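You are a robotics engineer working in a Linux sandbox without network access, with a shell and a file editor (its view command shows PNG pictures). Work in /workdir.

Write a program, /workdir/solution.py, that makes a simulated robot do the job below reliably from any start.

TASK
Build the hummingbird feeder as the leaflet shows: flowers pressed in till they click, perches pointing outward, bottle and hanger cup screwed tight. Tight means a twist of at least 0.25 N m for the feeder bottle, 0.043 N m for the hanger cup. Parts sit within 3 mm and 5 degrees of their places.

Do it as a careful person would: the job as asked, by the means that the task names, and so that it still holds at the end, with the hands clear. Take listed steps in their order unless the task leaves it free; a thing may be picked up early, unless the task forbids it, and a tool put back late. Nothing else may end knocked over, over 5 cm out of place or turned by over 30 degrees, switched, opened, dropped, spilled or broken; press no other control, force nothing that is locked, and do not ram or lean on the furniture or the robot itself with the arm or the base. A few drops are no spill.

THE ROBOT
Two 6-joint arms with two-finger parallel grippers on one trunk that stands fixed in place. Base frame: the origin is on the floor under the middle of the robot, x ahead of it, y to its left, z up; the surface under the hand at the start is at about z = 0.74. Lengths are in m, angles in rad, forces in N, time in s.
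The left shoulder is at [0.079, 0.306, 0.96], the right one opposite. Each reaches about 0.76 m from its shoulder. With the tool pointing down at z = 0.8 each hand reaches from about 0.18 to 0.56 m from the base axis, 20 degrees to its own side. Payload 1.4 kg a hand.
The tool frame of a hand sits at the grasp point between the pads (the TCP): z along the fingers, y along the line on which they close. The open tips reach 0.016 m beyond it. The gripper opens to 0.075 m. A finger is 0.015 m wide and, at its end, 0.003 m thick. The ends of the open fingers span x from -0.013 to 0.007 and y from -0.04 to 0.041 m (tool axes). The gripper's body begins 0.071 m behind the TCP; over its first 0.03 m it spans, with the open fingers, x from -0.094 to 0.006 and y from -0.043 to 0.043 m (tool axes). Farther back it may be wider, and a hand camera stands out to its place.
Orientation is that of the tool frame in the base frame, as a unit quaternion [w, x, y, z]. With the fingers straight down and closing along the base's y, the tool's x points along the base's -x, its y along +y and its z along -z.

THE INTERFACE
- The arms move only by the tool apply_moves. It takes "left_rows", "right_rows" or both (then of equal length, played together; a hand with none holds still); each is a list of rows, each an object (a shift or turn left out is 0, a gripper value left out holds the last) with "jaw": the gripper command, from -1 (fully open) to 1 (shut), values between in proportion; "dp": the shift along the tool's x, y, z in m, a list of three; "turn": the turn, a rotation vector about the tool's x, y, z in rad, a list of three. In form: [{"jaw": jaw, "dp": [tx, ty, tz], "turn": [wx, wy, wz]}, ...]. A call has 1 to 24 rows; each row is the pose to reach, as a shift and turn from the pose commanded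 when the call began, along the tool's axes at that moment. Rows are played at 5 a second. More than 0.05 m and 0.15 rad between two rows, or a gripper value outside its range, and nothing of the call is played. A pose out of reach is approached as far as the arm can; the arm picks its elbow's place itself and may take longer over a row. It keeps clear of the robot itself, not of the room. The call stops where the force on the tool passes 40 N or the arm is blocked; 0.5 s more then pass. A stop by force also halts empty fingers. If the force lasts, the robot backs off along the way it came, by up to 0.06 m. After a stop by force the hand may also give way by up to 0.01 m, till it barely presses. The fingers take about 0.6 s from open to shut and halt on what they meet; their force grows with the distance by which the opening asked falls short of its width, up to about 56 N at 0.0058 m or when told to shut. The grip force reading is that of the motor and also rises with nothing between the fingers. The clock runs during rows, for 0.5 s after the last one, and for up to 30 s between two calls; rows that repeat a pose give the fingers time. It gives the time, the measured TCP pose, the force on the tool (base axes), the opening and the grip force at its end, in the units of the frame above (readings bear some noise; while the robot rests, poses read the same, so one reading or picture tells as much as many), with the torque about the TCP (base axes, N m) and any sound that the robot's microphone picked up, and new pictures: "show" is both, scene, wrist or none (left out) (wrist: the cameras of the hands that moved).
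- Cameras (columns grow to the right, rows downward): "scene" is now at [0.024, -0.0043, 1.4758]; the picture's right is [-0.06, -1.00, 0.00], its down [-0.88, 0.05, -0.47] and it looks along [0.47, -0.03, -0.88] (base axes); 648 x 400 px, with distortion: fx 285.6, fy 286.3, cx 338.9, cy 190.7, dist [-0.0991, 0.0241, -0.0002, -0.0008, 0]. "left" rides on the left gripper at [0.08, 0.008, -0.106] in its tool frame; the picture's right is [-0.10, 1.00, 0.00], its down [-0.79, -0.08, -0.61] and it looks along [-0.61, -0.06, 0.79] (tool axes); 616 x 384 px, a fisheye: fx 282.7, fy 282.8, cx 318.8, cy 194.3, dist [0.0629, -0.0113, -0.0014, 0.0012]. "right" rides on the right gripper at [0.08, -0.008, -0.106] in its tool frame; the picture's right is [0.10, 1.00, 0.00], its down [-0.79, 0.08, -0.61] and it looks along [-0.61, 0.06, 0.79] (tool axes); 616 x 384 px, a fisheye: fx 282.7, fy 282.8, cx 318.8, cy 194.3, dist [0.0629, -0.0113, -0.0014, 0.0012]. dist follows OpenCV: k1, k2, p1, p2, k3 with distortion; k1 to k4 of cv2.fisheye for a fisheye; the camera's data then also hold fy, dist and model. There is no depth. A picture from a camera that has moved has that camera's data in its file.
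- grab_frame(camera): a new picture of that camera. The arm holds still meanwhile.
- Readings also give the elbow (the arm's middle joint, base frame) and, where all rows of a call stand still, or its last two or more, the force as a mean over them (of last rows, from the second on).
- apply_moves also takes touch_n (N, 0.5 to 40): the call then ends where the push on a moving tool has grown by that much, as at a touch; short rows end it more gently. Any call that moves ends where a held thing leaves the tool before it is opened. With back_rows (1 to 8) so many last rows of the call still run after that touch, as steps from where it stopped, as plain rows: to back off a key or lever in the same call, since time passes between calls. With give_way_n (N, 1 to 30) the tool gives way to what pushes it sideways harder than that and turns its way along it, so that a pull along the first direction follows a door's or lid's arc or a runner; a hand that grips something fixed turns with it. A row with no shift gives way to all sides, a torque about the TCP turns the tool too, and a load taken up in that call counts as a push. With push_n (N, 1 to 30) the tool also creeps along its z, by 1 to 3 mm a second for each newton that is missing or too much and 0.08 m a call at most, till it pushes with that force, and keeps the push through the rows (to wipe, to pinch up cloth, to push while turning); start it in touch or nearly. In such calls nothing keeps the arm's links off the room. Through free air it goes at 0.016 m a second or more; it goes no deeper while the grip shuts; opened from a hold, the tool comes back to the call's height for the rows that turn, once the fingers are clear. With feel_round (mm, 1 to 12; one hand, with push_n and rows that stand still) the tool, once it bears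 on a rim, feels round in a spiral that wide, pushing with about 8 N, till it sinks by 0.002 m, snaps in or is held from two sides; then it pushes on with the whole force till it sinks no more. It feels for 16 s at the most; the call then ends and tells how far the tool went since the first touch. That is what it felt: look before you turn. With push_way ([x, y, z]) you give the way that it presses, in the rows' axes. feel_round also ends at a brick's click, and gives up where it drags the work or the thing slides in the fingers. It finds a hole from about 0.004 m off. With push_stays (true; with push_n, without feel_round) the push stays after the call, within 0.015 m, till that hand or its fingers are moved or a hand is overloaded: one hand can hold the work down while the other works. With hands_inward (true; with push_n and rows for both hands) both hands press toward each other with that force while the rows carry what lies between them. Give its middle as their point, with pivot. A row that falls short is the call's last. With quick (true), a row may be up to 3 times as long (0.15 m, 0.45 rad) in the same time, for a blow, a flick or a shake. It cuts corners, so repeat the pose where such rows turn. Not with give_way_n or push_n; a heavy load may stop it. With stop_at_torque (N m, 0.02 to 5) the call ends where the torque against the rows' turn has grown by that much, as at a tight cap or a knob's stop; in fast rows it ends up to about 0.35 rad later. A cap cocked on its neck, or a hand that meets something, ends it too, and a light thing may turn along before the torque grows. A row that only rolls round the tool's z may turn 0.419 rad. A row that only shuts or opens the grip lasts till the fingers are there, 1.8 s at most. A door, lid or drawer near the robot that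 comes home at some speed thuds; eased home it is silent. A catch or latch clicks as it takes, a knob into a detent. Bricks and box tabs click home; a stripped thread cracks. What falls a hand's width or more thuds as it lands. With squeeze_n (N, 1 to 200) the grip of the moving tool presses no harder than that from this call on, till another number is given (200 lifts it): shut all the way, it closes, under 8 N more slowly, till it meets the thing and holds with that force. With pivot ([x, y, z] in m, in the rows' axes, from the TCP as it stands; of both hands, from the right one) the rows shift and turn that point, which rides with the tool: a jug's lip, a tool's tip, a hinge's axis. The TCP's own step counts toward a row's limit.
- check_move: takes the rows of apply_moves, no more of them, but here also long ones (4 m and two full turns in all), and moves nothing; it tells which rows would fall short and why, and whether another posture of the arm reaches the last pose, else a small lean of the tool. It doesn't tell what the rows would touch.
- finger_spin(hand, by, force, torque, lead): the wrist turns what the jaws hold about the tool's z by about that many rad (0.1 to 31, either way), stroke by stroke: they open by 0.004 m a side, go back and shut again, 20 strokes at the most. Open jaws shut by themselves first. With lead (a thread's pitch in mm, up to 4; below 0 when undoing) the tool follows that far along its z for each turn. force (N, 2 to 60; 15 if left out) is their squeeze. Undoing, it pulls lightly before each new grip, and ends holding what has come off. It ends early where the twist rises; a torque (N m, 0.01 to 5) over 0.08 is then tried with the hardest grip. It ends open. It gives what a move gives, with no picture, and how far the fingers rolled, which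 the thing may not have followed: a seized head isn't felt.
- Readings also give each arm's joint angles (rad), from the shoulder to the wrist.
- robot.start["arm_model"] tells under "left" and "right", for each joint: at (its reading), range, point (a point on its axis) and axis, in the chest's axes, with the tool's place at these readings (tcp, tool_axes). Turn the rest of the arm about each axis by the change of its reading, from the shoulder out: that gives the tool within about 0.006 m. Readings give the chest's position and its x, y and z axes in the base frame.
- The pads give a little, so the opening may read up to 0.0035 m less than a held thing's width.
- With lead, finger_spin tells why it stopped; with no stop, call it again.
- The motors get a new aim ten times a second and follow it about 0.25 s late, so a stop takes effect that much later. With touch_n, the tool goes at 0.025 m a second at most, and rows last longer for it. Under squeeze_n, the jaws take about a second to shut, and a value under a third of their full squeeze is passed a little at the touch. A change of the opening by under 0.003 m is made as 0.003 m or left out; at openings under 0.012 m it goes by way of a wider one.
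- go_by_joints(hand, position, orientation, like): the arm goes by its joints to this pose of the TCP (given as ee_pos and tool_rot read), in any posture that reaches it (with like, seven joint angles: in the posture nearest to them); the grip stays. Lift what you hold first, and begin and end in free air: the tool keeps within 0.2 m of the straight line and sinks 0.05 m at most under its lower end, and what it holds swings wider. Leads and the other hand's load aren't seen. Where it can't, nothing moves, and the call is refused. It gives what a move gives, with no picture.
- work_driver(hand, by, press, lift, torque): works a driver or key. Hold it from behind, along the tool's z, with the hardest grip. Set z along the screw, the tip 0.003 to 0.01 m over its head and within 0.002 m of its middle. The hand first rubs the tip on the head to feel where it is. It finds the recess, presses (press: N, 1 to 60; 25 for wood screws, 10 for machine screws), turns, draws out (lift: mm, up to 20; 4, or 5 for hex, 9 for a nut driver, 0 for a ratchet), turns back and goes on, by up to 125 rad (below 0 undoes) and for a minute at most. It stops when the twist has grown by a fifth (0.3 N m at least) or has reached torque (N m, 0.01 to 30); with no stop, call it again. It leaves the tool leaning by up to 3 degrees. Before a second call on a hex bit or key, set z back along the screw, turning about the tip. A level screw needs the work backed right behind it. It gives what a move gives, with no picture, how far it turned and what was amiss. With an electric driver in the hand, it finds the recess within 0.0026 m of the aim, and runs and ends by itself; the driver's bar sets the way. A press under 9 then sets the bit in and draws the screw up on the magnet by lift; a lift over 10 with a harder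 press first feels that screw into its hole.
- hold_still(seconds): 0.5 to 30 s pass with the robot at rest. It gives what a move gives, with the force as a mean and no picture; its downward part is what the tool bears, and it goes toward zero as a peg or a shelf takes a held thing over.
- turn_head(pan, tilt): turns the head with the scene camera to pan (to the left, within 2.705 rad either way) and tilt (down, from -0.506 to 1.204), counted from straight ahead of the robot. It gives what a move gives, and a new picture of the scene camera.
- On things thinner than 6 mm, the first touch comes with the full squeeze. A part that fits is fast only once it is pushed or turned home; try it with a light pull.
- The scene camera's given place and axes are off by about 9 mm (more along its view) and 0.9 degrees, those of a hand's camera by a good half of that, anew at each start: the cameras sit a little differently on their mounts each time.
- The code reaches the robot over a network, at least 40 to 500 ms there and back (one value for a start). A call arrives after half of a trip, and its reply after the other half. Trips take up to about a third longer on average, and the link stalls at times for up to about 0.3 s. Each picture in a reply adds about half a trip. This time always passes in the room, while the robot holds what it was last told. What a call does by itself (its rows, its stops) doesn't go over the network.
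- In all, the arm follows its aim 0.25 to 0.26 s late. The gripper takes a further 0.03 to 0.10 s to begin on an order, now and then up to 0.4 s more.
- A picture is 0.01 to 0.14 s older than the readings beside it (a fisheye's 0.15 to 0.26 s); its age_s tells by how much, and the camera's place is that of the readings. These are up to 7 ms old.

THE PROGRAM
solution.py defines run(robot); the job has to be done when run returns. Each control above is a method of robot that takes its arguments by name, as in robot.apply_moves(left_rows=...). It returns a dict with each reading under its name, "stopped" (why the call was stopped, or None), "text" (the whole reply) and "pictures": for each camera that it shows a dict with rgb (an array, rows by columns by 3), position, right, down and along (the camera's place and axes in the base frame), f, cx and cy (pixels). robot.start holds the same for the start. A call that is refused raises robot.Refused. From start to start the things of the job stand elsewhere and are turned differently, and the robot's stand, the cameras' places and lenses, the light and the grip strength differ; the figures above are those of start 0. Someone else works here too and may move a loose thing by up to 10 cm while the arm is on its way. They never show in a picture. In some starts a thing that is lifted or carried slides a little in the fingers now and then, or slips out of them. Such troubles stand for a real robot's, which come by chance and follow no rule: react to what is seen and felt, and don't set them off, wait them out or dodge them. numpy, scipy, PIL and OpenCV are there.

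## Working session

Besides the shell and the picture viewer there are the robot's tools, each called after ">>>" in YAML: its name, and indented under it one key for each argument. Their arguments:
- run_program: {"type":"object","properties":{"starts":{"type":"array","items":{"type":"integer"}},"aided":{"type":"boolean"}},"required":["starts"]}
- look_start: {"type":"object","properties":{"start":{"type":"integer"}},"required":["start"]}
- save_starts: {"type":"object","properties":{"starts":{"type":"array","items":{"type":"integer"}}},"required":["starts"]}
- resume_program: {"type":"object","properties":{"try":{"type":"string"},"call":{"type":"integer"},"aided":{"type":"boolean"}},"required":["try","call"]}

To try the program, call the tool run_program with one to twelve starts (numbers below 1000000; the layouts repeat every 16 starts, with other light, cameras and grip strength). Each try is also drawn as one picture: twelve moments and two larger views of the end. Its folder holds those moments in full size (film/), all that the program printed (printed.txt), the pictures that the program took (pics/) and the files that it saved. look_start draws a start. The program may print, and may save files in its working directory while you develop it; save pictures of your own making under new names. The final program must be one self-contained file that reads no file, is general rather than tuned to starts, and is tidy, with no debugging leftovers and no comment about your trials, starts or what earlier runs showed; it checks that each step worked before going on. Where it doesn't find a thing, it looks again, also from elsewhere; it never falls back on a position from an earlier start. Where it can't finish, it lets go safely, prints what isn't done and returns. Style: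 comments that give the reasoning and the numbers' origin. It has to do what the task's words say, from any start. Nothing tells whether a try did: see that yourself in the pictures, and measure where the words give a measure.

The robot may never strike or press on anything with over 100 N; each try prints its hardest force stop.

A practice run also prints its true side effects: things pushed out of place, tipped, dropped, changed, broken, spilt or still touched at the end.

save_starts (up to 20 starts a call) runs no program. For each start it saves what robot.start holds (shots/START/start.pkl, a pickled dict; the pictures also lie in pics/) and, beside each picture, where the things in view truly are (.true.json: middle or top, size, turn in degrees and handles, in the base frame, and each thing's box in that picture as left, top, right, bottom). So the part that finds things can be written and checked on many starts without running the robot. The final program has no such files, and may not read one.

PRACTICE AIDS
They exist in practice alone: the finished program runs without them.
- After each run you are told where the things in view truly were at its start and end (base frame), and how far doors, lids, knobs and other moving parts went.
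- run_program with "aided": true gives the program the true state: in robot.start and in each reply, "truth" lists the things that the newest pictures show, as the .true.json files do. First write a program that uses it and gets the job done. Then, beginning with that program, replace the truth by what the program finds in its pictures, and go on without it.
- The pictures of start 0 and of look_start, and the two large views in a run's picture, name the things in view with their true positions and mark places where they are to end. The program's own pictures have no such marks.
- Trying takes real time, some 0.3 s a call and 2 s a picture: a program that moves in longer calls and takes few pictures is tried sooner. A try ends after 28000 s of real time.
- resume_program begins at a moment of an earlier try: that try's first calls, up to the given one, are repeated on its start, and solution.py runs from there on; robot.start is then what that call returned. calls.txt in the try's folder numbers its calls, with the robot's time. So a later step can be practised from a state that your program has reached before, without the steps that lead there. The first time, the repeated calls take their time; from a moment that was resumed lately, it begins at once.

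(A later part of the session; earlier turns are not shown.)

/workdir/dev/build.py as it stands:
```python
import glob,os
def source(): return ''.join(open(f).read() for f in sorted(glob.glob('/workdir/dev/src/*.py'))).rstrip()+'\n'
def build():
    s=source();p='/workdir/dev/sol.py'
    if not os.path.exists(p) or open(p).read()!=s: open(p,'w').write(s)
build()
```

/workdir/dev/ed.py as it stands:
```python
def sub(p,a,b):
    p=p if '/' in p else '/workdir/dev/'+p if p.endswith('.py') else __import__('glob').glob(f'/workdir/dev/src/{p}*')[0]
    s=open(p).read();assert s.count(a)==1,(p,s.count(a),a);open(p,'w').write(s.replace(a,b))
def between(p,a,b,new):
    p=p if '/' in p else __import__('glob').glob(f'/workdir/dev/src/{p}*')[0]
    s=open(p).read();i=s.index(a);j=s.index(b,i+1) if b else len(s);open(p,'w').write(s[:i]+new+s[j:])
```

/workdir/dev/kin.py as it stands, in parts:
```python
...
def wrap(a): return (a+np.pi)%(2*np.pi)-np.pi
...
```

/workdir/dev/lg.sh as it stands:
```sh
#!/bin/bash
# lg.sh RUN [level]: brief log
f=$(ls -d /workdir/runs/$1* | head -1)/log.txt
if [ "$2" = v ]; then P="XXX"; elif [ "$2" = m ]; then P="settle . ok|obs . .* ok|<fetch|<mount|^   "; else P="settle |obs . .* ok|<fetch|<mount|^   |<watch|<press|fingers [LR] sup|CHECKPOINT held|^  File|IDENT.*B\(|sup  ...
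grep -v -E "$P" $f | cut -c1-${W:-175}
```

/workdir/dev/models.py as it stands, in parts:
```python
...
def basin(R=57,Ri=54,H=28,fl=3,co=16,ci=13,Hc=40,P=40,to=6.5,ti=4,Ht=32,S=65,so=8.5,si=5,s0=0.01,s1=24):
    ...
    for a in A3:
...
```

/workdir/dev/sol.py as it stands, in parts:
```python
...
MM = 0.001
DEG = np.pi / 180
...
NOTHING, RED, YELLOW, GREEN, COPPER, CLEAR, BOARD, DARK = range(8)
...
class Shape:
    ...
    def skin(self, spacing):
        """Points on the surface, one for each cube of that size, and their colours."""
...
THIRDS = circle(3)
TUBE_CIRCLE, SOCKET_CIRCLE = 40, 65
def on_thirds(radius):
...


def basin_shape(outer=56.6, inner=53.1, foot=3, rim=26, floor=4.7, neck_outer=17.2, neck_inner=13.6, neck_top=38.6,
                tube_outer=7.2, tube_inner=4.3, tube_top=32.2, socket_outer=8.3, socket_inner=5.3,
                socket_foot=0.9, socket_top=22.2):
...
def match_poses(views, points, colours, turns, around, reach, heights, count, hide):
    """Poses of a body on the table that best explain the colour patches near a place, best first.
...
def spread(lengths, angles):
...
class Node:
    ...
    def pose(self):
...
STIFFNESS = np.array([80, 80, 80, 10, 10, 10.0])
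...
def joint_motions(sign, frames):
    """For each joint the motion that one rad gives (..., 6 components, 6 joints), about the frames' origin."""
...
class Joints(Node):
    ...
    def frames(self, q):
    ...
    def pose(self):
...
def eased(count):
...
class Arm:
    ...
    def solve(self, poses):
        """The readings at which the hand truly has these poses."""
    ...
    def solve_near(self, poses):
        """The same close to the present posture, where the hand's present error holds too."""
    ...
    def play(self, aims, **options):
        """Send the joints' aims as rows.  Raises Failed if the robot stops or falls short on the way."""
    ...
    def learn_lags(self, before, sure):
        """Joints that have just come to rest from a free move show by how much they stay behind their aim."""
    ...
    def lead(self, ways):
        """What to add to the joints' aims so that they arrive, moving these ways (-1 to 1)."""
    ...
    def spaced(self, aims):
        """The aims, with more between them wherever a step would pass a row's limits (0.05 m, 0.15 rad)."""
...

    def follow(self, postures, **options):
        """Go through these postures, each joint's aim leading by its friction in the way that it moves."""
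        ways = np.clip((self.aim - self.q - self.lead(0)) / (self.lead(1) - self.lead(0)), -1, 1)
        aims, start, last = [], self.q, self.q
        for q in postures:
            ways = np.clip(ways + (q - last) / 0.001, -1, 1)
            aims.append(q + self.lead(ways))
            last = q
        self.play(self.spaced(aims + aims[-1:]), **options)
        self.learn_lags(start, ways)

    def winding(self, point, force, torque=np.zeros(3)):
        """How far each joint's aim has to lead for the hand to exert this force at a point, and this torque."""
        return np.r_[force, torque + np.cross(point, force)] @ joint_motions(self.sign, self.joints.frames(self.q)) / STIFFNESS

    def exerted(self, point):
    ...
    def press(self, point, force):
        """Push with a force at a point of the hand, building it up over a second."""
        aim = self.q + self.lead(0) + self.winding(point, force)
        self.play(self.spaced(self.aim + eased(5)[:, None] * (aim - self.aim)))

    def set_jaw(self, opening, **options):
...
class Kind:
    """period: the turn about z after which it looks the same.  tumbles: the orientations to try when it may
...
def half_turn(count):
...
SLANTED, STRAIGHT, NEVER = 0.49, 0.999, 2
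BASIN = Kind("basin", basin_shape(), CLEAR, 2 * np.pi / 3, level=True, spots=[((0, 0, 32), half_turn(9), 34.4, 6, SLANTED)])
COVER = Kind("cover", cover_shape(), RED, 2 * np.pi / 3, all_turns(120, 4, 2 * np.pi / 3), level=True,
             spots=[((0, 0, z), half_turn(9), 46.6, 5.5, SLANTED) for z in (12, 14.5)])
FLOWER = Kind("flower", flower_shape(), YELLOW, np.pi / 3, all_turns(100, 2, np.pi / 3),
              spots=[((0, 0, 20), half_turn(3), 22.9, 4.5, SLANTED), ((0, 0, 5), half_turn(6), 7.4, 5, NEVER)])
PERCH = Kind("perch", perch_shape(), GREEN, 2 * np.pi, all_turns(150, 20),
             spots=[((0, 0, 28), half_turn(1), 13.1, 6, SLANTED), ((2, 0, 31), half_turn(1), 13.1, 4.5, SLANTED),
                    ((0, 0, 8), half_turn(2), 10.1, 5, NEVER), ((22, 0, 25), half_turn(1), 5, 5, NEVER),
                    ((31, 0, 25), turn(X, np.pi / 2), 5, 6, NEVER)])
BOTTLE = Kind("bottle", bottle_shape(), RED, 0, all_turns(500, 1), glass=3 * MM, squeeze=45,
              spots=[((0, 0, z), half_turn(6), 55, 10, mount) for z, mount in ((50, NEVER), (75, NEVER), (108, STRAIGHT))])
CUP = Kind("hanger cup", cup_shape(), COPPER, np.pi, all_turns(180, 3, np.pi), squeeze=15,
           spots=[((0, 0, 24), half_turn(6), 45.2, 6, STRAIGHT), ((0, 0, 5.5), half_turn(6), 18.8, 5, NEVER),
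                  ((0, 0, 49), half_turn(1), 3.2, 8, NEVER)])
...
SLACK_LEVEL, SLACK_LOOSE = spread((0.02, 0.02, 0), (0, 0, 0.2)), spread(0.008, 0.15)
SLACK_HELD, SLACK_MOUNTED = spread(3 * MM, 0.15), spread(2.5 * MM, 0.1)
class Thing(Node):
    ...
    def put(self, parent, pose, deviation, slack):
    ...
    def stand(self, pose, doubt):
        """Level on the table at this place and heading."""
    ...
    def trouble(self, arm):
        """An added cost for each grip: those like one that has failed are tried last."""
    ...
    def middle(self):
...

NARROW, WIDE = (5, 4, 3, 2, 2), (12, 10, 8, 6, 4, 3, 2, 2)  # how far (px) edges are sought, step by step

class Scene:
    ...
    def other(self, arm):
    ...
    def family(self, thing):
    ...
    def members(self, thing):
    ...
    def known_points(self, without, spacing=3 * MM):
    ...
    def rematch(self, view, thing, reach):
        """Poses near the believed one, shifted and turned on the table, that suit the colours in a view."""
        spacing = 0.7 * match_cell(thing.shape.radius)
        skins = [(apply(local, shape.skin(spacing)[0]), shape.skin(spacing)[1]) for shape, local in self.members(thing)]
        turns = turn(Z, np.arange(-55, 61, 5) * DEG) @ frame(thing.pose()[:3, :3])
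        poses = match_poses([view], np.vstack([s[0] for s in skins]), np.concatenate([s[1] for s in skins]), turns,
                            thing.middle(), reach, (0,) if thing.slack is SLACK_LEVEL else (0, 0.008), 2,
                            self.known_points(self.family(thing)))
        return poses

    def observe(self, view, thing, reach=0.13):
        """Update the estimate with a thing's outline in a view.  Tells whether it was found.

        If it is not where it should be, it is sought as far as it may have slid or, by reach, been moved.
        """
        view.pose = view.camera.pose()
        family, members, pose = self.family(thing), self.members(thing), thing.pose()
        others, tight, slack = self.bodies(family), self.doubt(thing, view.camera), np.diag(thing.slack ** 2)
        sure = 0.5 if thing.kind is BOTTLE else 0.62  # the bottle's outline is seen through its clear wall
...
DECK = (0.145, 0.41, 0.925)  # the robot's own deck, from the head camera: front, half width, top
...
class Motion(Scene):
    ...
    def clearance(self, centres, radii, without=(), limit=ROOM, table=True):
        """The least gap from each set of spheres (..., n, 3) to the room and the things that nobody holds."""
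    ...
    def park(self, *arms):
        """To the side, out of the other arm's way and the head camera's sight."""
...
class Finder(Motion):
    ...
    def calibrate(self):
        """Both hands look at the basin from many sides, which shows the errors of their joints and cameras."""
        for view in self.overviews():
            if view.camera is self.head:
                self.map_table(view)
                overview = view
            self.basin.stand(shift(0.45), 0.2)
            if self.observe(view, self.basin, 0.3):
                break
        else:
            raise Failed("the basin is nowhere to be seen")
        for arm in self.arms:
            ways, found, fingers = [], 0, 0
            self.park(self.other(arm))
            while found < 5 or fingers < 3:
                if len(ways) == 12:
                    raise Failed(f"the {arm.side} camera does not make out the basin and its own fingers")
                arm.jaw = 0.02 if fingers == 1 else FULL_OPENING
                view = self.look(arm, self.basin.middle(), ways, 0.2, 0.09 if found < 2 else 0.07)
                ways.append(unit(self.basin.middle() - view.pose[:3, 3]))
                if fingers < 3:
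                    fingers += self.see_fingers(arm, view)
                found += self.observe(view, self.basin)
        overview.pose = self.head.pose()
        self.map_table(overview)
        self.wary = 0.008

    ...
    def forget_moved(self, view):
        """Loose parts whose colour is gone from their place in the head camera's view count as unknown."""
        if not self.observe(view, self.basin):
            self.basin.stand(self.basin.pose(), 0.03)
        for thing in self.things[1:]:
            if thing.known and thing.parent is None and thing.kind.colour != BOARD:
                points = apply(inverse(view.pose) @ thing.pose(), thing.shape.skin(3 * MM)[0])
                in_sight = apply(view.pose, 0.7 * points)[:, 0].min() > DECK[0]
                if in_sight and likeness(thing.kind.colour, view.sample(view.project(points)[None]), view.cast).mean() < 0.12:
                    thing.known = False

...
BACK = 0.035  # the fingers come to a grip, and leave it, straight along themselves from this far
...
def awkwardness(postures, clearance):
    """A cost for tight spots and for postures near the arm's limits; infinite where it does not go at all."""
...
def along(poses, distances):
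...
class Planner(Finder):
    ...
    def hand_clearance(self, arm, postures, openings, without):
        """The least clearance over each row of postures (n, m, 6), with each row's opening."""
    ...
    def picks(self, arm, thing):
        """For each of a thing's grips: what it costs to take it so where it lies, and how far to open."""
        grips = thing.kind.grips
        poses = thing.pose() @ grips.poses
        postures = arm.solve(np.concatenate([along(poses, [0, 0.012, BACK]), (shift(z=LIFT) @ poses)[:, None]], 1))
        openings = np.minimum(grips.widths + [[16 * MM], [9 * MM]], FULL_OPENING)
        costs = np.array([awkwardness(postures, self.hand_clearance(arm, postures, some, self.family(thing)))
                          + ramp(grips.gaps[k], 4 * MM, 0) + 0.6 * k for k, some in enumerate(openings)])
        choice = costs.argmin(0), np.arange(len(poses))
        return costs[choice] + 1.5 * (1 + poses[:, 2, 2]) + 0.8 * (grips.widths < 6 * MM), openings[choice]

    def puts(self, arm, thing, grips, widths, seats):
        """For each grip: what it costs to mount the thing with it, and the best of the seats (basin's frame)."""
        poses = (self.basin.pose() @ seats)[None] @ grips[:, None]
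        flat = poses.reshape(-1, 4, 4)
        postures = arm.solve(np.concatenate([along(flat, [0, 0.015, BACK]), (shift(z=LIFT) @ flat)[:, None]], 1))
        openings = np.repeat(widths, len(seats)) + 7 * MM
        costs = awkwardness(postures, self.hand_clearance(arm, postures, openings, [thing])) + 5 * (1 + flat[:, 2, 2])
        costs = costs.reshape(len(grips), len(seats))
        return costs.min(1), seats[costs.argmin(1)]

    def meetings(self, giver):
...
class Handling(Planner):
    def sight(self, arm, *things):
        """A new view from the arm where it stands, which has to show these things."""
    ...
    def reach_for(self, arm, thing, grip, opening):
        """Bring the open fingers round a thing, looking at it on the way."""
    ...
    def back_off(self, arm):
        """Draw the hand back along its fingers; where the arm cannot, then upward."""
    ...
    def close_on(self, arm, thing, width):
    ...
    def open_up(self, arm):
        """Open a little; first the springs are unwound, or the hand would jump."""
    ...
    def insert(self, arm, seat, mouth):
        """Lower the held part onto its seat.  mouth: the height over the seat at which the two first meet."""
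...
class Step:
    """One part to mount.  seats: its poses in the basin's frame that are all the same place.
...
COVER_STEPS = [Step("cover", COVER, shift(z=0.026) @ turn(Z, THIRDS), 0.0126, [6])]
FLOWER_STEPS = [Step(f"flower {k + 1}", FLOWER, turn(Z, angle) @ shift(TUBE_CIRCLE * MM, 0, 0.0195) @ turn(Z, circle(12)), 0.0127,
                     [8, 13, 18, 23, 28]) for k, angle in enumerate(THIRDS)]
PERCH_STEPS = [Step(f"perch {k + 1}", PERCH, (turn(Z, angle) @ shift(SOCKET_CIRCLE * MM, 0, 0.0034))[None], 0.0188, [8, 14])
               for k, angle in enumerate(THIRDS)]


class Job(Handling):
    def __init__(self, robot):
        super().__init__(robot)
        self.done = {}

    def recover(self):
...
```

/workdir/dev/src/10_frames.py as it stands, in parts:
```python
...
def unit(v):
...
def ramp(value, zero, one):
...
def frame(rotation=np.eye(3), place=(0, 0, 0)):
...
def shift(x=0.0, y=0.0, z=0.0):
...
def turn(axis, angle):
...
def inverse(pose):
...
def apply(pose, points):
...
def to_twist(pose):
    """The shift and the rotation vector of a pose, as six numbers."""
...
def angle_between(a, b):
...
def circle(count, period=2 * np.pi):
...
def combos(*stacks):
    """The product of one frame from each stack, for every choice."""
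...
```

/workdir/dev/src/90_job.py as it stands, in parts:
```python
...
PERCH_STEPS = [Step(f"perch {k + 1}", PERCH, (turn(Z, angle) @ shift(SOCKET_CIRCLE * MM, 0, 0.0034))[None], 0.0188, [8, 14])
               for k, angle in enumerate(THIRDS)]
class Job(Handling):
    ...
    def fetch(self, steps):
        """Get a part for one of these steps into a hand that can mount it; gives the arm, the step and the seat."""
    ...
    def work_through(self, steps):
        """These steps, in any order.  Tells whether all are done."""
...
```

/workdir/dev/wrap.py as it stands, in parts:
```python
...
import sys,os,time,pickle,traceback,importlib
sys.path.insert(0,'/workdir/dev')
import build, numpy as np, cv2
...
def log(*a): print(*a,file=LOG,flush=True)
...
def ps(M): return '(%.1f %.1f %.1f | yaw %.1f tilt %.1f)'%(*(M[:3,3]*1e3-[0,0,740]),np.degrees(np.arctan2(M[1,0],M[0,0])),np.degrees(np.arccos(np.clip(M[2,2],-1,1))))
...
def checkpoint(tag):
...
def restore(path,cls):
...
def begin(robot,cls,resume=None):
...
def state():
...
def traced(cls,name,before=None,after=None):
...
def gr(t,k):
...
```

View /workdir/tmp/a.png

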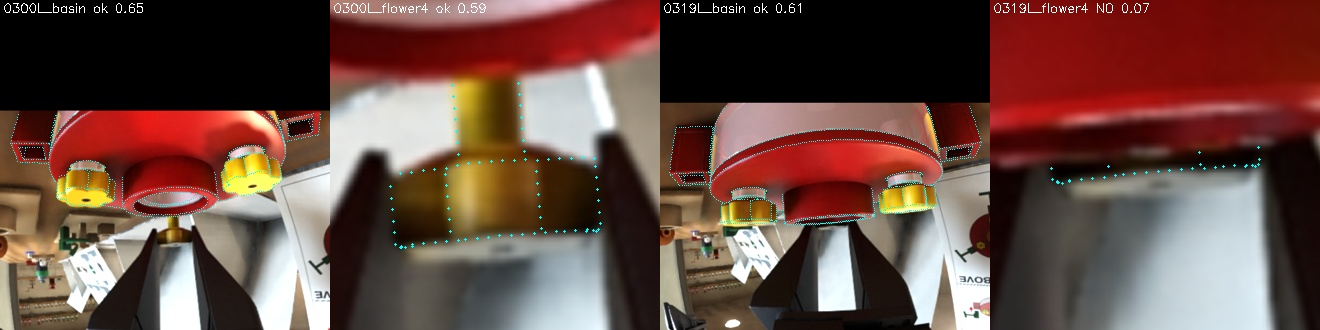

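```bash
cd /workdir; cat dev/lay.py; python dev/lay.py 2>&1 | cut -c1-250; cat dev/t4.py; ls runs
```

```text
import json,cv2,numpy as np
for s in range(16):
    t=json.load(open(f'shots/{s}/pics/000_scene.true.json'))['things']
    o=[]
    for x in t:
        n=x['name'].replace('feeder ','').replace('hanger ','')
        if n in('basin','cover','perch','flower','bottle','cup'): o.append(f"{n[:3]}({x['centre'][0]:.2f},{x['centre'][1]:.2f},z{(x['centre'][2]-.74)*1e3:.0f},y{x['yaw']:.0f},t{x['tilt']})")
        elif n=='bottle rack': o.append(f"rack({x['centre'][0]:.2f},{x['centre'][1]:.2f})")
    print(s,' '.join(o))
0 bas(0.50,-0.07,z20,y170,t0) cov(0.43,0.24,z9,y-121,t0) per(0.53,-0.52,z7,y135,t34) per(0.50,-0.24,z14,y57,t90) per(0.44,-0.42,z7,y-76,t34) flo(0.54,0.04,z12,y21,t0) flo(0.58,0.30,z20,y163,t0) flo(0.59,0.15,z12,y-148,t0) bot(0.36,-0.11,z27,y82,t90) 
1 bas(0.47,-0.02,z20,y91,t0) cov(0.34,0.17,z9,y26,t0) per(0.54,-0.30,z14,y-51,t43) per(0.36,-0.39,z7,y105,t34) per(0.49,-0.45,z14,y-161,t43) flo(0.48,0.33,z12,y28,t0) flo(0.30,0.04,z12,y-11,t0) flo(0.46,0.18,z12,y105,t0) bot(0.49,-0.15,z28,y-173,t90)
2 bas(0.58,-0.01,z20,y0,t0) cov(0.44,0.08,z9,y-97,t0) per(0.62,-0.19,z11,y97,t46) per(0.63,-0.33,z23,y62,t10) per(0.41,-0.43,z7,y-140,t34) flo(0.48,0.23,z12,y18,t0) flo(0.56,0.23,z12,y167,t0) flo(0.42,-0.04,z12,y5,t0) bot(0.43,-0.24,z35,y72,t90) cup(
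3 bas(0.52,-0.11,z20,y-86,t0) cov(0.44,0.09,z9,y-85,t0) per(0.54,-0.45,z15,y111,t34) per(0.48,-0.55,z7,y-124,t34) per(0.34,-0.28,z7,y-175,t34) flo(0.44,0.19,z12,y-4,t0) flo(0.51,0.29,z12,y-29,t0) flo(0.53,0.20,z12,y-23,t0) bot(0.38,-0.18,z28,y84,t90)
4 bas(0.46,-0.03,z20,y-166,t0) cov(0.46,0.20,z9,y37,t0) per(0.57,-0.30,z11,y-167,t46) per(0.63,-0.20,z11,y-91,t22) per(0.53,-0.39,z7,y23,t34) flo(0.65,0.29,z12,y4,t0) flo(0.60,0.24,z20,y149,t0) flo(0.58,0.31,z12,y-147,t0) bot(0.39,-0.25,z28,y-122,t90
5 bas(0.42,-0.17,z20,y-90,t0) cov(0.27,0.07,z9,y124,t0) per(0.44,-0.29,z10,y-40,t32) per(0.39,-0.54,z7,y87,t34) per(0.48,-0.41,z11,y160,t22) flo(0.27,-0.07,z12,y-139,t0) flo(0.50,0.20,z12,y-34,t0) flo(0.39,0.08,z12,y31,t0) bot(0.29,-0.20,z28,y42,t90)
6 bas(0.42,-0.07,z20,y-90,t0) cov(0.32,0.14,z9,y62,t0) per(0.45,-0.20,z11,y-142,t32) per(0.46,-0.34,z25,y160,t0) per(0.48,-0.53,z7,y-85,t34) flo(0.44,0.03,z12,y78,t0) flo(0.49,0.10,z12,y53,t90) flo(0.25,0.04,z12,y-37,t180) bot(0.24,-0.00,z28,y-73,t90
7 bas(0.47,0.03,z20,y-91,t0) cov(0.40,0.31,z9,y-42,t0) per(0.55,-0.13,z15,y151,t34) per(0.55,-0.26,z15,y124,t34) per(0.55,-0.40,z7,y-71,t34) flo(0.47,0.19,z12,y139,t180) flo(0.51,0.36,z12,y28,t0) flo(0.41,0.13,z12,y-102,t0) bot(0.34,-0.26,z28,y66,t90
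8 bas(0.36,0.01,z20,y-95,t0) cov(0.27,0.18,z9,y-83,t0) per(0.40,-0.25,z23,y-15,t10) per(0.26,-0.40,z7,y49,t34) per(0.39,-0.17,z23,y-13,t10) flo(0.28,0.27,z12,y92,t0) flo(0.34,0.20,z12,y170,t180) flo(0.19,0.08,z12,y134,t0) bot(0.18,-0.17,z28,y-1,t90) 
9 bas(0.39,-0.12,z20,y-94,t0) cov(0.27,0.07,z9,y42,t0) per(0.41,-0.26,z15,y-153,t34) per(0.34,-0.54,z7,y109,t34) per(0.34,-0.48,z7,y19,t34) flo(0.41,0.29,z12,y-65,t0) flo(0.45,0.17,z12,y149,t0) flo(0.25,-0.15,z12,y-127,t0) bot(0.21,-0.24,z33,y-100,t9
10 bas(0.43,-0.06,z20,y-89,t0) cov(0.31,0.18,z9,y-150,t0) per(0.28,-0.24,z7,y-117,t34) per(0.57,-0.31,z13,y108,t78) per(0.38,-0.50,z7,y-34,t34) flo(0.51,0.04,z12,y-125,t0) flo(0.42,0.26,z12,y-95,t0) flo(0.33,-0.08,z12,y-4,t0) bot(0.36,-0.31,z36,y89,t
11 bas(0.42,0.04,z20,y-79,t0) cov(0.34,0.23,z9,y70,t0) per(0.46,-0.42,z7,y-174,t34) per(0.42,-0.17,z25,y72,t0) per(0.23,-0.10,z7,y139,t34) flo(0.36,0.34,z12,y27,t0) flo(0.31,0.11,z12,y20,t0) flo(0.28,0.05,z12,y66,t0) bot(0.25,-0.20,z28,y-107,t90) cup
12 bas(0.58,-0.03,z20,y-93,t0) cov(0.49,0.14,z9,y-96,t0) per(0.43,-0.03,z7,y-175,t34) per(0.64,-0.40,z17,y80,t110) per(0.46,-0.42,z7,y-9,t34) flo(0.39,0.06,z12,y-141,t0) flo(0.49,0.25,z12,y-15,t0) flo(0.54,0.25,z12,y-65,t0) bot(0.38,-0.20,z28,y-79,t9
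13 bas(0.50,-0.01,z20,y66,t0) cov(0.42,0.23,z9,y110,t0) per(0.57,-0.21,z19,y-179,t7) per(0.51,-0.16,z11,y-27,t22) per(0.53,-0.43,z7,y0,t34) flo(0.60,0.21,z12,y142,t0) flo(0.52,0.37,z12,y150,t0) flo(0.53,0.13,z12,y-28,t0) bot(0.35,-0.38,z28,y-139,t90)
14 bas(0.41,-0.01,z20,y-88,t0) cov(0.31,0.24,z9,y69,t0) per(0.24,-0.10,z7,y125,t34) per(0.45,-0.12,z7,y-2,t34) per(0.46,-0.42,z7,y-155,t34) flo(0.41,0.38,z12,y148,t0) flo(0.24,-0.00,z12,y-133,t0) flo(0.44,0.10,z12,y-146,t0) bot(0.27,-0.30,z32,y-95,t9
15 bas(0.50,-0.04,z20,y178,t0) cov(0.42,0.17,z9,y5,t0) per(0.56,-0.26,z25,y180,t0) per(0.54,-0.52,z7,y173,t34) per(0.58,-0.18,z7,y-97,t34) flo(0.52,0.34,z12,y-121,t0) flo(0.59,0.09,z20,y-105,t0) flo(0.46,0.28,z12,y152,t0) bot(0.46,-0.13,z27,y76,t90) 
from wrap import *
import wrap,glob
for run in sys.argv[1:]:
    f=max(glob.glob(f'/workdir/runs/{run}/ck/*.pkl'),key=lambda f:int(f.split('/')[-1][:-4]))
    job=restore(f,Planner);job.wary=.008
    for t in job.things: t.failed=[]
    def show(things,seats,arms):
        t=time.time();goals=job.goals(things[0],seats,arms);t1=time.time()-t
        b=job.plan(things,goals)
        if np.isinf(b[0]): print(run,things[0].kind.name,'NO PLAN',[np.isfinite(g).sum() for g in goals.values()],[np.isfinite(job.picks(a,th)[0]).sum() for a in job.arms for th in things]);return things[0],seats[0]
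        c,th,arm,k,op=b;g=th.kind.grips;H=th.pose()@g.poses[k];txt=f'{run} {nm(th)} cost {c:.1f} {arm.side} w{g.widths[k]*1e3:.0f} open {op*1e3:.0f} tilt {np.degrees(np.arccos(-H[2,2])):.0f}'
        for d in (1,2):
            o=job.onward(arm,th,g.poses[k],g.widths[k],goals,d)
            if min(o[0],goals[arm][k])<99: break
        while o[0]<goals[arm][k]:
            arm=job.other(arm);k=o[1];txt+=f' -> {arm.side} w{g.widths[k]*1e3:.0f} ({o[0]:.1f})';o=job.onward(arm,th,g.poses[k],g.widths[k],goals,1)
        c,seat=job.puts(arm,th,g.poses[k][None],g.widths[k][None],seats)
        print(txt,f'put {c[0]:.1f} tilt {np.degrees(np.arccos(-g.poses[k][2,2])):.0f}  {t1:.1f}+{time.time()-t-t1:.1f}s')
        return th,seat[0]
    def put(th,seat): th.put(job.basin,job.basin.pose()@seat,spread(.0005,.01),SLACK_MOUNTED)
    put(*show([job.cover],shift(z=.026)@turn(Z,THIRDS),job.arms))
    for kind,r,z,n in((FLOWER,.04,.0195,12),(PERCH,.065,.0034,1)):
        free=list(THIRDS)
        while free:
            th,seat=show([t for t in job.things if t.kind is kind and t.parent is None],combos(turn(Z,free),shift(r,0,z),turn(Z,circle(n))),job.arms);put(th,seat)
            free.remove(min(free,key=lambda a:-np.cos(a-np.arctan2(seat[1,3],seat[0,3]))))
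    job.basin.stand(shift(min(.42,job.wall[40]-.13),.1)@turn(Z,1),.001)
    put(*show([job.bottle],shift(z=.02)@turn(Z,circle(2)),[job.left]))
    put(*show([job.cup],shift(z=.156)@turn(Z,circle(12)),[job.left]))
002_start8
003_start7
004_start7
005_start21
005_start5
006_start5
007_start5
008_start5
009_start16
009_start17
009_start18
009_start19
009_start20
009_start22
009_start24
009_start25
010_start5
011_start5
012_start5
012_start7
013_start12
013_start8
014_start11
015_start11
016_start11
017_start11
018_start11
019_start11
```

```bash
cd /workdir
python - <<'E'
import sys; sys.path.insert(0,'dev')
from ed import *
sub('55','''BASIN = Kind("basin", basin_shape(), CLEAR, 2 * np.pi / 3, level=True, spots=[((0, 0, 32), half_turn(9), 34.4, 6, SLANTED)])''',
'''BASIN = Kind("basin", basin_shape(), CLEAR, 2 * np.pi / 3, level=True,
             spots=[((x, y, 15), turn(Z, angle), 16.6, 5.5, NEVER) for (x, y), angle in zip(on_thirds(SOCKET_CIRCLE + 3), THIRDS)])''')
sub('80','self.hand_clearance(arm, postures, some, self.family(thing))','self.hand_clearance(arm, postures, some, [thing])')
sub('80','''        costs = awkwardness(postures, self.hand_clearance(arm, postures, openings, [thing])) + 5 * (1 + flat[:, 2, 2])
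        costs = costs.reshape(len(grips), len(seats))''','''        costs = awkwardness(postures, self.hand_clearance(arm, postures, openings, [thing])) + 5 * (1 + flat[:, 2, 2])
        # A camera that is nearly level with the part sees neither the seat nor, behind the collar, the part.
        costs += 8 * ramp(unit((flat @ arm.camera.value)[:, :3, 3] - flat[:, :3, 3])[:, 2], 0.5, 0.1)
        costs = costs.reshape(len(grips), len(seats))''')
sub('60','''        turns = turn(Z, np.arange(-55, 61, 5) * DEG) @ frame(thing.pose()[:3, :3])
        poses = match_poses([view], np.vstack([s[0] for s in skins]), np.concatenate([s[1] for s in skins]), turns,
                            thing.middle(), reach, (0,) if thing.slack is SLACK_LEVEL else (0, 0.008), 2,
                            self.known_points(self.family(thing)))
        return poses''','''        turns = turn(Z, np.arange(-55, 61 if reach < ANYWHERE else 301, 5) * DEG) @ frame(thing.pose()[:3, :3])
        return match_poses([view], np.vstack([s[0] for s in skins]), np.concatenate([s[1] for s in skins]), turns,
                           thing.middle(), reach, (0,) if thing.slack is SLACK_LEVEL else (0, 0.008), 3,
                           self.known_points(self.family(thing)))''')
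sub('60','''NARROW, WIDE =''','''MOVED, ANYWHERE = 0.13, 0.3  # how far a thing is sought: others move things by up to 0.1 m
NARROW, WIDE =''')
sub('60','def observe(self, view, thing, reach=0.13):','def observe(self, view, thing, reach=MOVED):')
sub('75','self.observe(view, self.basin, 0.3)','self.observe(view, self.basin, ANYWHERE)')
sub('75','''        if not self.observe(view, self.basin):
            self.basin.stand''','''        if not self.observe(view, self.basin) and not self.observe(view, self.basin, ANYWHERE):
            self.basin.stand''')
sub('50','''    def winding(self, point, force, torque=np.zeros(3)):
        """How far each joint's aim has to lead for the hand to exert this force at a point, and this torque."""
        return np.r_[force, torque + np.cross(point, force)] @ joint_motions(self.sign, self.joints.frames(self.q)) / STIFFNESS
''','''    def winding(self, postures, point, force, torque=np.zeros(3)):
        """How far each joint's aim has to lead for the hand to exert this force at a point, and this torque."""
        return np.r_[force, torque + np.cross(point, force)] @ joint_motions(self.sign, self.joints.frames(postures)) / STIFFNESS
''')
sub('50','''        aim = self.q + self.lead(0) + self.winding(point, force)
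        self.play(self.spaced(self.aim + eased(5)[:, None] * (aim - self.aim)))
''','''        aim = self.q + self.lead(0) + self.winding(self.q, point, force)
        try:
            self.play(self.spaced(self.aim + eased(5)[:, None] * (aim - self.aim)))
        except Failed:
            pass  # a hard push counts as a blocked arm; what it has done shows in the part
''')
sub('50','''    def follow(self, postures, **options):
        """Go through these postures, each joint's aim leading by its friction in the way that it moves."""
        ways = np.clip((self.aim - self.q - self.lead(0)) / (self.lead(1) - self.lead(0)), -1, 1)
        aims, start, last = [], self.q, self.q
        for q in postures:
            ways = np.clip(ways + (q - last) / 0.001, -1, 1)
            aims.append(q + self.lead(ways))
            last = q
        self.play(self.spaced(aims + aims[-1:]), **options)
        self.learn_lags(start, ways)
''','''    def leading(self, postures):
        """Aims for these postures, each joint's leading by its friction in the way that it moves; and the last ways."""
        ways = np.clip((self.aim - self.q - self.lead(0)) / (self.lead(1) - self.lead(0)), -1, 1)
        aims, last = [], self.q
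        for q in postures:
            ways = np.clip(ways + (q - last) / 0.001, -1, 1)
            aims.append(q + self.lead(ways))
            last = q
        return np.array(aims + aims[-1:]), ways

    def follow(self, postures):
        start, (aims, ways) = self.q, self.leading(postures)
        self.play(self.spaced(aims))
        self.learn_lags(start, ways)
''')
E
cat > dev/src/87_sliding.py <<'E'


# ---------------------------------------------------------------- sliding the basin

SHOULDERS = np.array([[0.06, 0.3], [0.06, -0.3]])
PERCH_SEATS = turn(Z, THIRDS) @ shift(SOCKET_CIRCLE * MM, 0, 0.0034)
# Where the perches will be, and the fingers that set them.
APRON = apply(PERCH_SEATS, np.array([[33, -21, 25], [33, 0, 25], [33, 21, 25], [0, -20, 25], [0, 20, 25]]) * MM).reshape(-1, 3)


class Sliding(Handling):
    """The basin is slid by one of its sockets to where the hands can work on it."""

    def unease(self, poses, reach, apron):
        """A cost for each place of the basin: 1 for each cm by which the nearer arm is farther off than reach."""
        radii = np.sort(np.linalg.norm(poses[:, None, :2, 3] - SHOULDERS, axis=2), 1)
        costs = 100 * np.maximum(radii[:, 0] - reach, 0) + 20 * np.maximum(radii[:, 1] - reach - 0.07, 0)
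        costs += 100 * np.maximum(max(self.edge + 0.08, DECK[0] + 0.19) - poses[:, 0, 3], 0) ** 0.7
        if apron:
            costs += 8 * ramp(self.clearance(apply(poses, APRON), 0.0, self.family(self.basin), 0.03, False), 0.03, 0)
        return costs

    def slide_path(self, target):
        """The basin's poses straight to a target, or None if it would touch something on the way."""
        start = self.basin.pose()
        way, yaw = target[:3, 3] - start[:3, 3], to_twist(inverse(start) @ target)[5]
        shares = eased(int((np.linalg.norm(way) + 0.1 * abs(yaw)) / 0.008) + 3)
        poses = shift(*(shares[:, None] * way).T) @ start @ turn(Z, shares * yaw)
        points = np.vstack([apply(local, shape.skin(8 * MM)[0]) for shape, local in self.members(self.basin)])
        points = points[np.hypot(points[:, 0], points[:, 1]) > 0.052]
        gap = self.clearance(apply(poses[::2], points), 0.0, self.family(self.basin), table=False)
        return poses if gap.min() > min(0.012, gap[0] - 2 * MM) and gap[-1] > 0.012 else None

    def plan_slide(self, reach, apron):
        """The best slide that is worth its trouble: (arm, grip's index, opening, the basin's poses), or None."""
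        start, grips = self.basin.pose(), BASIN.grips
        steps = np.arange(-12, 13) * 0.02
        targets = combos(shift(steps[:18]), shift(y=steps), start, turn(Z, np.array([0, -25, 25, -50, 50]) * DEG))
        costs = (self.unease(targets, reach, apron) + np.linalg.norm(targets[:, :3, 3] - start[:3, 3], axis=1) / 0.06
                 + angle_between(targets, start))
        worth = np.flatnonzero(costs < self.unease(start[None], reach, apron)[0] - 1.5)
        picks = [(arm, *self.picks(arm, self.basin)) for arm in self.arms if len(worth)]
        picks = sorted(((cost, arm, k, openings[k]) for arm, some, openings in picks
                        for k, cost in enumerate(some + self.basin.trouble(arm)) if np.isfinite(cost)), key=lambda pick: pick[0])
        for index in worth[np.argsort(costs[worth])][:600]:
            poses = self.slide_path(targets[index])
            for _, arm, k, opening in picks[:30] if poses is not None else ():
                hands = np.concatenate([poses[::3] @ grips.poses[k], along(poses[-1] @ grips.poses[k], [0, BACK])])
                if self.hand_clearance(arm, arm.solve(hands)[None], np.array([opening]), self.family(self.basin))[0] > 4 * MM:
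                    return arm, k, opening, poses

    def bring_near(self, reach, apron):
        """Slide the basin, in up to three legs, while that gains anything."""
        for _ in range(3):
            slide = self.plan_slide(reach, apron)
            if slide is None:
                return
            arm, k, opening, poses = slide
            self.park(self.other(arm))
            try:
                self.reach_for(arm, self.basin, BASIN.grips.poses[k], opening)
                self.close_on(arm, self.basin, BASIN.grips.widths[k])
                grip = inverse(self.basin.pose()) @ arm.pose()
                try:
                    arm.follow(arm.solve_near(poses @ grip))
                finally:
                    self.basin.stand(arm.pose() @ inverse(grip), 4 * MM)
                self.open_up(arm)
                self.back_off(arm)
                self.sight(arm, self.basin)
            except Failed:
                self.basin.failed.append((arm, k))
                raise
E
python - <<'E'
import sys; sys.path.insert(0,'/workdir/dev')
from ed import *
sub('90','class Job(Handling):','class Job(Sliding):')
sub('90','''PERCH_STEPS = [Step(f"perch {k + 1}", PERCH, (turn(Z, angle) @ shift(SOCKET_CIRCLE * MM, 0, 0.0034))[None], 0.0188, [8, 14])
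               for k, angle in enumerate(THIRDS)]''','''PERCH_STEPS = [Step(f"perch {k + 1}", PERCH, seat[None], 0.0188, [8, 14]) for k, seat in enumerate(PERCH_SEATS)]
BOTTLE_STEPS = [Step("bottle", BOTTLE, shift(z=0.02) @ turn(Z, circle(12)), 0.0236)]
CUP_STEPS = [Step("hanger cup", CUP, shift(z=0.156) @ turn(Z, circle(12)), 0.011)]''')
E
cat >> dev/wrap.py <<'E'
traced(Sliding,'plan_slide',None,lambda s,r,reach,ap:f'{ps(s.basin.pose())} unease {s.unease(s.basin.pose()[None],reach,ap)[0]:.1f} edge {s.edge:.3f} '+(f'{r[0].side} {gr(s.basin,r[1])} -> {ps(r[3][-1])} {s.unease(r[3][-1:],reach,ap)[0]:.1f}' if r else 'none'))
E
cat > dev/t5.py <<'E'
from wrap import *
import wrap,glob
class PP: n=0;t=0
wrap.P=PP();wrap.LOG=sys.stdout
for run in sys.argv[1:]:
    f=max(glob.glob(f'/workdir/runs/{run}/ck/*.pkl'),key=lambda f:int(f.split('/')[-1][:-4]))
    job=restore(f,Job);job.wary=.008
    for t in job.things: t.failed=[]
    print(run)
    for reach,ap in ((.48,False),(.41,True)):
        if ap:
            for t,seat in zip([job.cover]+[t for t in job.things if t.kind is FLOWER],[s.seats[0] for s in COVER_STEPS+FLOWER_STEPS]): t.put(job.basin,job.basin.pose()@seat,spread(.0005,.01),SLACK_MOUNTED)
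        for k in range(3):
            t=time.time();s=job.plan_slide(reach,ap);print('%.1f s'%(time.time()-t))
            if s is None: break
            job.basin.stand(s[3][-1],.001)
E
cd tmp/m; OMP_NUM_THREADS=1 python /workdir/dev/t5.py 013_start8 013_start12 014_start11 2>&1 | cut -c1-230
```

```text
013_start8
[0] <plan_slide (364.6 -0.1 0.5 | yaw 54.3 tilt 0.1) unease 0.0 edge 0.196 none
0.0 s
[0] <plan_slide (364.6 -0.1 0.5 | yaw 54.3 tilt 0.1) unease 3.2 edge 0.196 right k52 w17 at [-35.204 -60.974  23.983] z [ 0.129  0.224 -0.966] -> (344.6 -20.1 0.5 | yaw 54.3 tilt 0.1) 0.0
0.3 s
[0] <plan_slide (344.6 -20.1 0.0 | yaw 54.3 tilt 0.0) unease 0.0 edge 0.196 none
0.1 s
013_start12
[0] <plan_slide (590.9 -15.2 0.1 | yaw 58.4 tilt 0.0) unease 13.6 edge 0.332 left k30 w17 at [-36.325  62.917  23.054] z [ 0.25  -0.433 -0.866] -> (490.9 -95.2 0.1 | yaw 58.4 tilt 0.0) 0.7
0.1 s
[0] <plan_slide (490.9 -95.2 0.0 | yaw 58.4 tilt 0.0) unease 0.7 edge 0.332 none
0.0 s
[0] <plan_slide (490.9 -95.2 0.0 | yaw 58.4 tilt 0.0) unease 12.2 edge 0.332 right k51 w17 at [-34.   -58.89  24.3 ] z [-0. -0. -1.] -> (470.9 -115.2 0.0 | yaw 33.4 tilt 0.0) 6.3
0.3 s
[0] <plan_slide (470.9 -115.2 0.0 | yaw 33.4 tilt 0.0) unease 6.3 edge 0.332 none
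0.1 s
014_start11
[0] <plan_slide (416.8 38.4 1.0 | yaw -48.7 tilt 0.1) unease 0.0 edge 0.188 none
0.0 s
[0] <plan_slide (416.8 38.4 1.0 | yaw -48.7 tilt 0.1) unease 5.6 edge 0.188 left k27 w17 at [-34.    58.89  24.3 ] z [-0.  0. -1.] -> (376.8 58.4 1.0 | yaw -48.7 tilt 0.1) 0.0
0.1 s
[0] <plan_slide (376.8 58.4 0.0 | yaw -48.7 tilt 0.0) unease 0.0 edge 0.188 none
0.1 s
```

```bash
cd /workdir; sed -i 's/turn(Z, circle(12)), 0.0236)/turn(Z, circle(12)), 0.0186)/' dev/src/90_job.py
cat > solution.py <<'E'
import sys; sys.path.insert(0,'/workdir/dev')
from wrap import *
import wrap
def run(robot):
    job=begin(robot,Job,'/workdir/runs/014_start11/ck/252.pkl')
    job.done={'cover':job.cover,'flower 2':job.things[8],'flower 3':job.things[6]}
    job.basin.failed=[]
    try:
        job.work_through(FLOWER_STEPS)
        job.bring_near(.41,True);checkpoint('slid')
        job.work_through(PERCH_STEPS)
        job.bring_near(.41,True)
        state()
        job.fetch(BOTTLE_STEPS)
    except Exception:
        log(traceback.format_exc()); print('EXC')
E
```

```text
(no output)
```

>>> resume_program:
  try: "014_start11"
  call: 252

```text
start 11: the program ran to its end; ended at 1413 s after 487 calls; force stops 0; side effects: hb bottle is still touched; picture: runs/020_start11/film.png
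truly, at the start (base frame, m): feeder basin middle [0.425, 0.039, 0.76], turned -79.0 degrees; feeder cover middle [0.338, 0.229, 0.749], turned 70.0 degrees; feeder perch middle [0.464, -0.422, 0.747], turned -174.0 degrees; feeder perch middle [0.42, -0.168, 0.765], turned 72.0 degrees; feeder perch middle [0.231, -0.102, 0.747], turned 139.0 degrees; feeder flower middle [0.365, 0.338, 0.752], turned 27.0 degrees; feeder flower middle [0.307, 0.109, 0.752], turned 20.0 degrees; feeder flower middle [0.276, 0.053, 0.752], turned 66.0 degrees; feeder bottle middle [0.252, -0.2, 0.768], turned -107.0 degrees; hanger cup middle [0.296, -0.292, 0.763], turned -121.0 degrees; bottle rack middle [0.33, -0.16, 0.755], turned -90.0 degrees; perch board middle [0.454, -0.233, 0.755], turned -89.0 degrees; water filter leaflet middle [0.631, -0.19, 0.873], turned 90.0 degrees; flower board middle [0.46, 0.29, 0.752], turned -90.0 degrees; feeder leaflet middle [0.638, 0.257, 0.873], turned -90.0 degrees
truly, at the end (base frame, m): feeder basin middle [0.385, 0.038, 0.76], turned -79.0 degrees; feeder cover middle [0.394, 0.04, 0.775], turned 41.0 degrees; feeder perch middle [0.447, -0.021, 0.761], turned -48.0 degrees; feeder perch middle [0.42, 0.116, 0.761], turned 71.0 degrees; feeder perch middle [0.231, -0.102, 0.747], turned 139.0 degrees; feeder flower middle [0.407, 0.077, 0.772], turned 161.0 degrees; feeder flower middle [0.355, 0.032, 0.772], turned 42.0 degrees; feeder flower middle [0.42, 0.009, 0.772], turned -107.0 degrees; feeder bottle middle [0.421, -0.084, 0.834], turned -119.0 degrees; hanger cup middle [0.296, -0.292, 0.763], turned -121.0 degrees; bottle rack middle [0.33, -0.16, 0.755], turned -90.0 degrees; perch board middle [0.454, -0.233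, 0.755], turned -89.0 degrees; water filter leaflet middle [0.631, -0.19, 0.873], turned 90.0 degrees; flower board middle [0.46, 0.29, 0.752], turned -90.0 degrees; feeder leaflet middle [0.638, 0.257, 0.873], turned -90.0 degrees; filter base middle [0.815, 0.03, 0.765], turned 90.0 degrees
EXC
```

```bash
cd /workdir; dev/lg.sh 020 | tail -70
```

```text
[328] >take right flower4 (254.0 17.2 0.6 | yaw -53.5 tilt 57.7) k21 w23 at [-5.15  0.   28.92] z [ 0.5    0.    -0.866] open 39 tilt 28
[342] <take width 23.9 grip off [0.0 -0.3 -0.3 mm 0.7 -1.2 -0.2 deg]
[342] >insert right seat [40.   0.  19.5] basin (415.7 38.0 1.1 | yaw -49.0 tilt 0.1)
[343] check_move: right hand would fall short: row 12, 13, 14, 15, 16, 17, 18, 19, 20, 21, 22, 23, 24 (row 12: joint 6 at its end (1 is at the shoulder); short by 0.022 m and 
[344] check_move: right hand would fall short: row 12, 13, 14, 15, 16, 17, 18, 19, 20, 21, 22, 23, 24 (row 12: joint 6 at its end (1 is at the shoulder); short by 0.019 m and 
[345] check_move: right hand would fall short: row 12, 13, 14, 15, 16, 17, 18, 19, 20, 21, 22, 23, 24 (row 12: joint 6 at its end (1 is at the shoulder); short by 0.024 m and 
[345] FAILED the right arm finds no free way
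[346] >lay_down right flower4
[364] IDENT at [0.267 0.001] -> flower4(256.6 8.9 2.2 | yaw -49.0 tilt 57.6) [0.75 0.75 0.74 0.74 0.74 0.74] 1.6s
[364] >take right flower4 (256.6 8.9 2.2 | yaw -49.0 tilt 57.6) k23 w23 at [-2.666  0.    29.949] z [ 0.259  0.    -0.966] open 39 tilt 43
[366] check_move: right hand would fall short: row 16, 17, 18, 19, 20, 21, 22, 23, 24 (row 16: joint 6 at its end (1 is at the shoulder); short by 0.011 m and 2.566 rad; anoth
[367] check_move: right hand would fall short: row 16, 17, 18, 19, 20, 21, 22, 23, 24 (row 16: joint 6 at its end (1 is at the shoulder); short by 0.012 m and 2.566 rad; anoth
[368] check_move: right hand would fall short: row 12, 13, 14, 15, 16, 17, 18, 19, 20, 21, 22, 23, 24 (row 12: joint 6 at its end (1 is at the shoulder); short by 0.014 m and 
[368] FAILED the right arm finds no free way
[380] IDENT at [0.267 0.001] -> flower4(256.7 8.6 1.6 | yaw 29.3 tilt 57.5) [0.77 0.77 0.76 0.75 0.75 0.74] 1.6s
[380] >take right flower4 (256.7 8.6 1.6 | yaw 29.3 tilt 57.5) k124 w23 at [-2.575  4.46  28.92 ] z [ 0.25  -0.433 -0.866] open 39 tilt 28
[382] check_move: right hand would fall short: row 16, 17, 18, 19, 20, 21, 22, 23, 24 (row 16: joint 6 at its end (1 is at the shoulder); short by 0.011 m and 2.635 rad; anoth
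[383] check_move: right hand would fall short: row 16, 17, 18, 19, 20, 21, 22, 23, 24 (row 16: joint 6 at its end (1 is at the shoulder); short by 0.012 m and 2.635 rad; anoth
[384] check_move: right hand would fall short: row 12, 13, 14, 15, 16, 17, 18, 19, 20, 21, 22, 23, 24 (row 12: joint 6 at its end (1 is at the shoulder); short by 0.014 m and 
[384] FAILED the right arm finds no free way
[396] IDENT at [0.267 0.004] -> flower4(256.4 9.0 2.9 | yaw -50.9 tilt 58.1) [0.7  0.7  0.7  0.7  0.7  0.69] 1.5s
[396] >take right flower4 (256.4 9.0 2.9 | yaw -50.9 tilt 58.1) k21 w23 at [-5.15  0.   28.92] z [ 0.5    0.    -0.866] open 39 tilt 28
[398] check_move: right hand would fall short: row 16, 17, 18, 19, 20, 21, 22, 23, 24 (row 16: joint 6 at its end (1 is at the shoulder); short by 0.011 m and 2.653 rad; anoth
[399] check_move: right hand would fall short: row 16, 17, 18, 19, 20, 21, 22, 23, 24 (row 16: joint 6 at its end (1 is at the shoulder); short by 0.012 m and 2.653 rad; anoth
[400] check_move: right hand would fall short: row 12, 13, 14, 15, 16, 17, 18, 19, 20, 21, 22, 23, 24 (row 12: joint 6 at its end (1 is at the shoulder); short by 0.014 m and 
[400] FAILED the right arm finds no free way
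[412] IDENT at [0.267 0.004] -> flower4(256.4 8.8 2.5 | yaw -49.8 tilt 57.8) [0.74 0.74 0.74 0.73 0.73 0.73] 1.7s
[412] >take right flower4 (256.4 8.8 2.5 | yaw -49.8 tilt 57.8) k18 w23 at [-7.283  0.    27.283] z [ 0.707  0.    -0.707] open 39 tilt 13
[424] <take width 23.8 grip off [1.8 -0.2 0.9 mm -0.4 -1.8 -0.1 deg]
[424] >insert right seat [40.   0.  19.5] basin (415.4 37.8 1.2 | yaw -49.1 tilt 0.1)
[456] apply_moves: heard: snap
[460] CHECKPOINT mounted flower 1 t=923 cpu=42
[460] <plan_slide (415.4 37.7 1.1 | yaw -49.1 tilt 0.0) unease 5.0 edge 0.188 left k27 w17 at [-34.    58.89  24.3 ] z [-0.  0. -1.] -> (375.4 37.7 1.1 | yaw -49.1 tilt 0.0) 0
[479] <plan_slide (378.0 37.1 1.2 | yaw -49.3 tilt 0.1) unease 0.3 edge 0.188 none
[479] CHECKPOINT slid t=960 cpu=43
[479] >take right perch9 (400.0 -185.3 9.6 | yaw 71.6 tilt 1.7) k60 w13 at [-0.666  0.    40.949] z [ 0.259  0.    -0.966] open 29 tilt 13
[495] <take width 13.3 grip off [0.4 0.1 -0.2 mm 0.8 -0.5 0.2 deg]
[495] >insert right seat [-32.5    56.292   3.4  ] basin (378.0 37.1 1.2 | yaw -49.3 tilt 0.1)
[524] CHECKPOINT mounted perch 2 t=1031 cpu=47
[524] >take right perch7 (471.9 -421.6 2.5 | yaw -174.0 tilt 35.7) k65 w13 at [ 4.666  0.    40.949] z [-0.259  0.    -0.966] open 29 tilt 51
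[538] <take width 13.3 grip off [-2.4 -0.0 1.3 mm 0.3 0.3 0.2 deg]
[538] >insert right seat [65.   0.   3.4] basin (378.5 37.6 1.4 | yaw -49.3 tilt 0.1)
[566] obs R perch7 NO sup 0.00 0.00 0.00 0.00 0.00 0.00 0.00 0.00 0.00 0.00 0.00 0.00 n 120 rel [0.0 0.0 0.0 mm 0.0 0.0 0.0 deg] own 0.0 0.4s
[566] FAILED the perch is not on its seat
[578] IDENT at [ 0.459 -0.041] -> perch7(445.8 -33.2 1.5 | yaw -47.3 tilt 35.5) [0.86 0.86 0.85 0.85 0.85 0.85] 3.0s
[578] >take right perch7 (445.8 -33.2 1.5 | yaw -47.3 tilt 35.5) k19 w13 at [-6.223  0.    34.223] z [ 0.707  0.    -0.707] open 29 tilt 10
[591] <take width 13.5 grip off [-0.1 -0.2 0.0 mm -0.2 0.1 0.3 deg]
[591] >hand_over right k160 w5 at [37.223 -6.223 25.   ] z [-0.707  0.707 -0.   ] at (338.3 -100.0 99.0 | yaw 169.9 tilt 118.4)
[613] obs L perch7 NO sup 0.41 0.44 0.42 0.45 0.39 0.43 0.29 0.47 0.43 0.43 0.44 0.42 n 83 rel [0.0 0.0 0.0 mm 0.0 0.0 0.0 deg] own 0.0 0.2s
[613] <hand_over width 4.6 grip off [0.6 -0.4 -0.2 mm -0.1 0.3 -0.1 deg]
[613] >hand_over left k60 w13 at [-0.666  0.    40.949] z [ 0.259  0.    -0.966] at (340.4 -101.8 98.7 | yaw 160.3 tilt 112.2)
[636] <hand_over width 13.3 grip off [1.0 -0.1 0.5 mm -0.2 0.2 0.1 deg]
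[636] >insert right seat [65.   0.   3.4] basin (379.1 36.3 0.9 | yaw -49.0 tilt 0.2)
[700] CHECKPOINT mounted perch 1 t=1342 cpu=71
[700] FAILED there is no way to take and mount a perch
[707] FAILED there is no way to take and mount a perch
[708] FAILED there is no way to take and mount a perch
[709] FAILED there is no way to take and mount a perch
[710] FAILED there is no way to take and mount a perch
[711] FAILED there is no way to take and mount a perch
[712] FAILED there is no way to take and mount a perch
[713] <plan_slide (378.1 37.4 0.4 | yaw -48.5 tilt 0.4) unease 0.2 edge 0.188 none
[713] >take right bottle (213.8 -271.4 30.5 | yaw -10.2 tilt 89.4) k50 w55 at [-4.157 -2.4   50.   ] z [0.866 0.5   0.   ] open 71 tilt 25
[728] <take width 55.3 grip off [0.5 0.6 -0.5 mm -0.1 -1.2 -0.2 deg]
[728] >hand_over right k462 w55 at [ -0.    0.  112.8] z [ 0.  0. -1.] at (422.3 -94.9 101.5 | yaw -83.5 tilt 118.2)
[739] obs L bottle NO sup 0.18 0.30 0.29 0.29 0.36 0.07 0.08 0.40 0.35 0.31 0.07 0.15 n 154 rel [0.0 0.0 0.0 mm 0.0 0.0 0.0 deg] own 0.0 0.7s
[739] FAILED the left camera does not find the bottle
Traceback (most recent call last):
sol.Failed: the left camera does not find the bottle
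```

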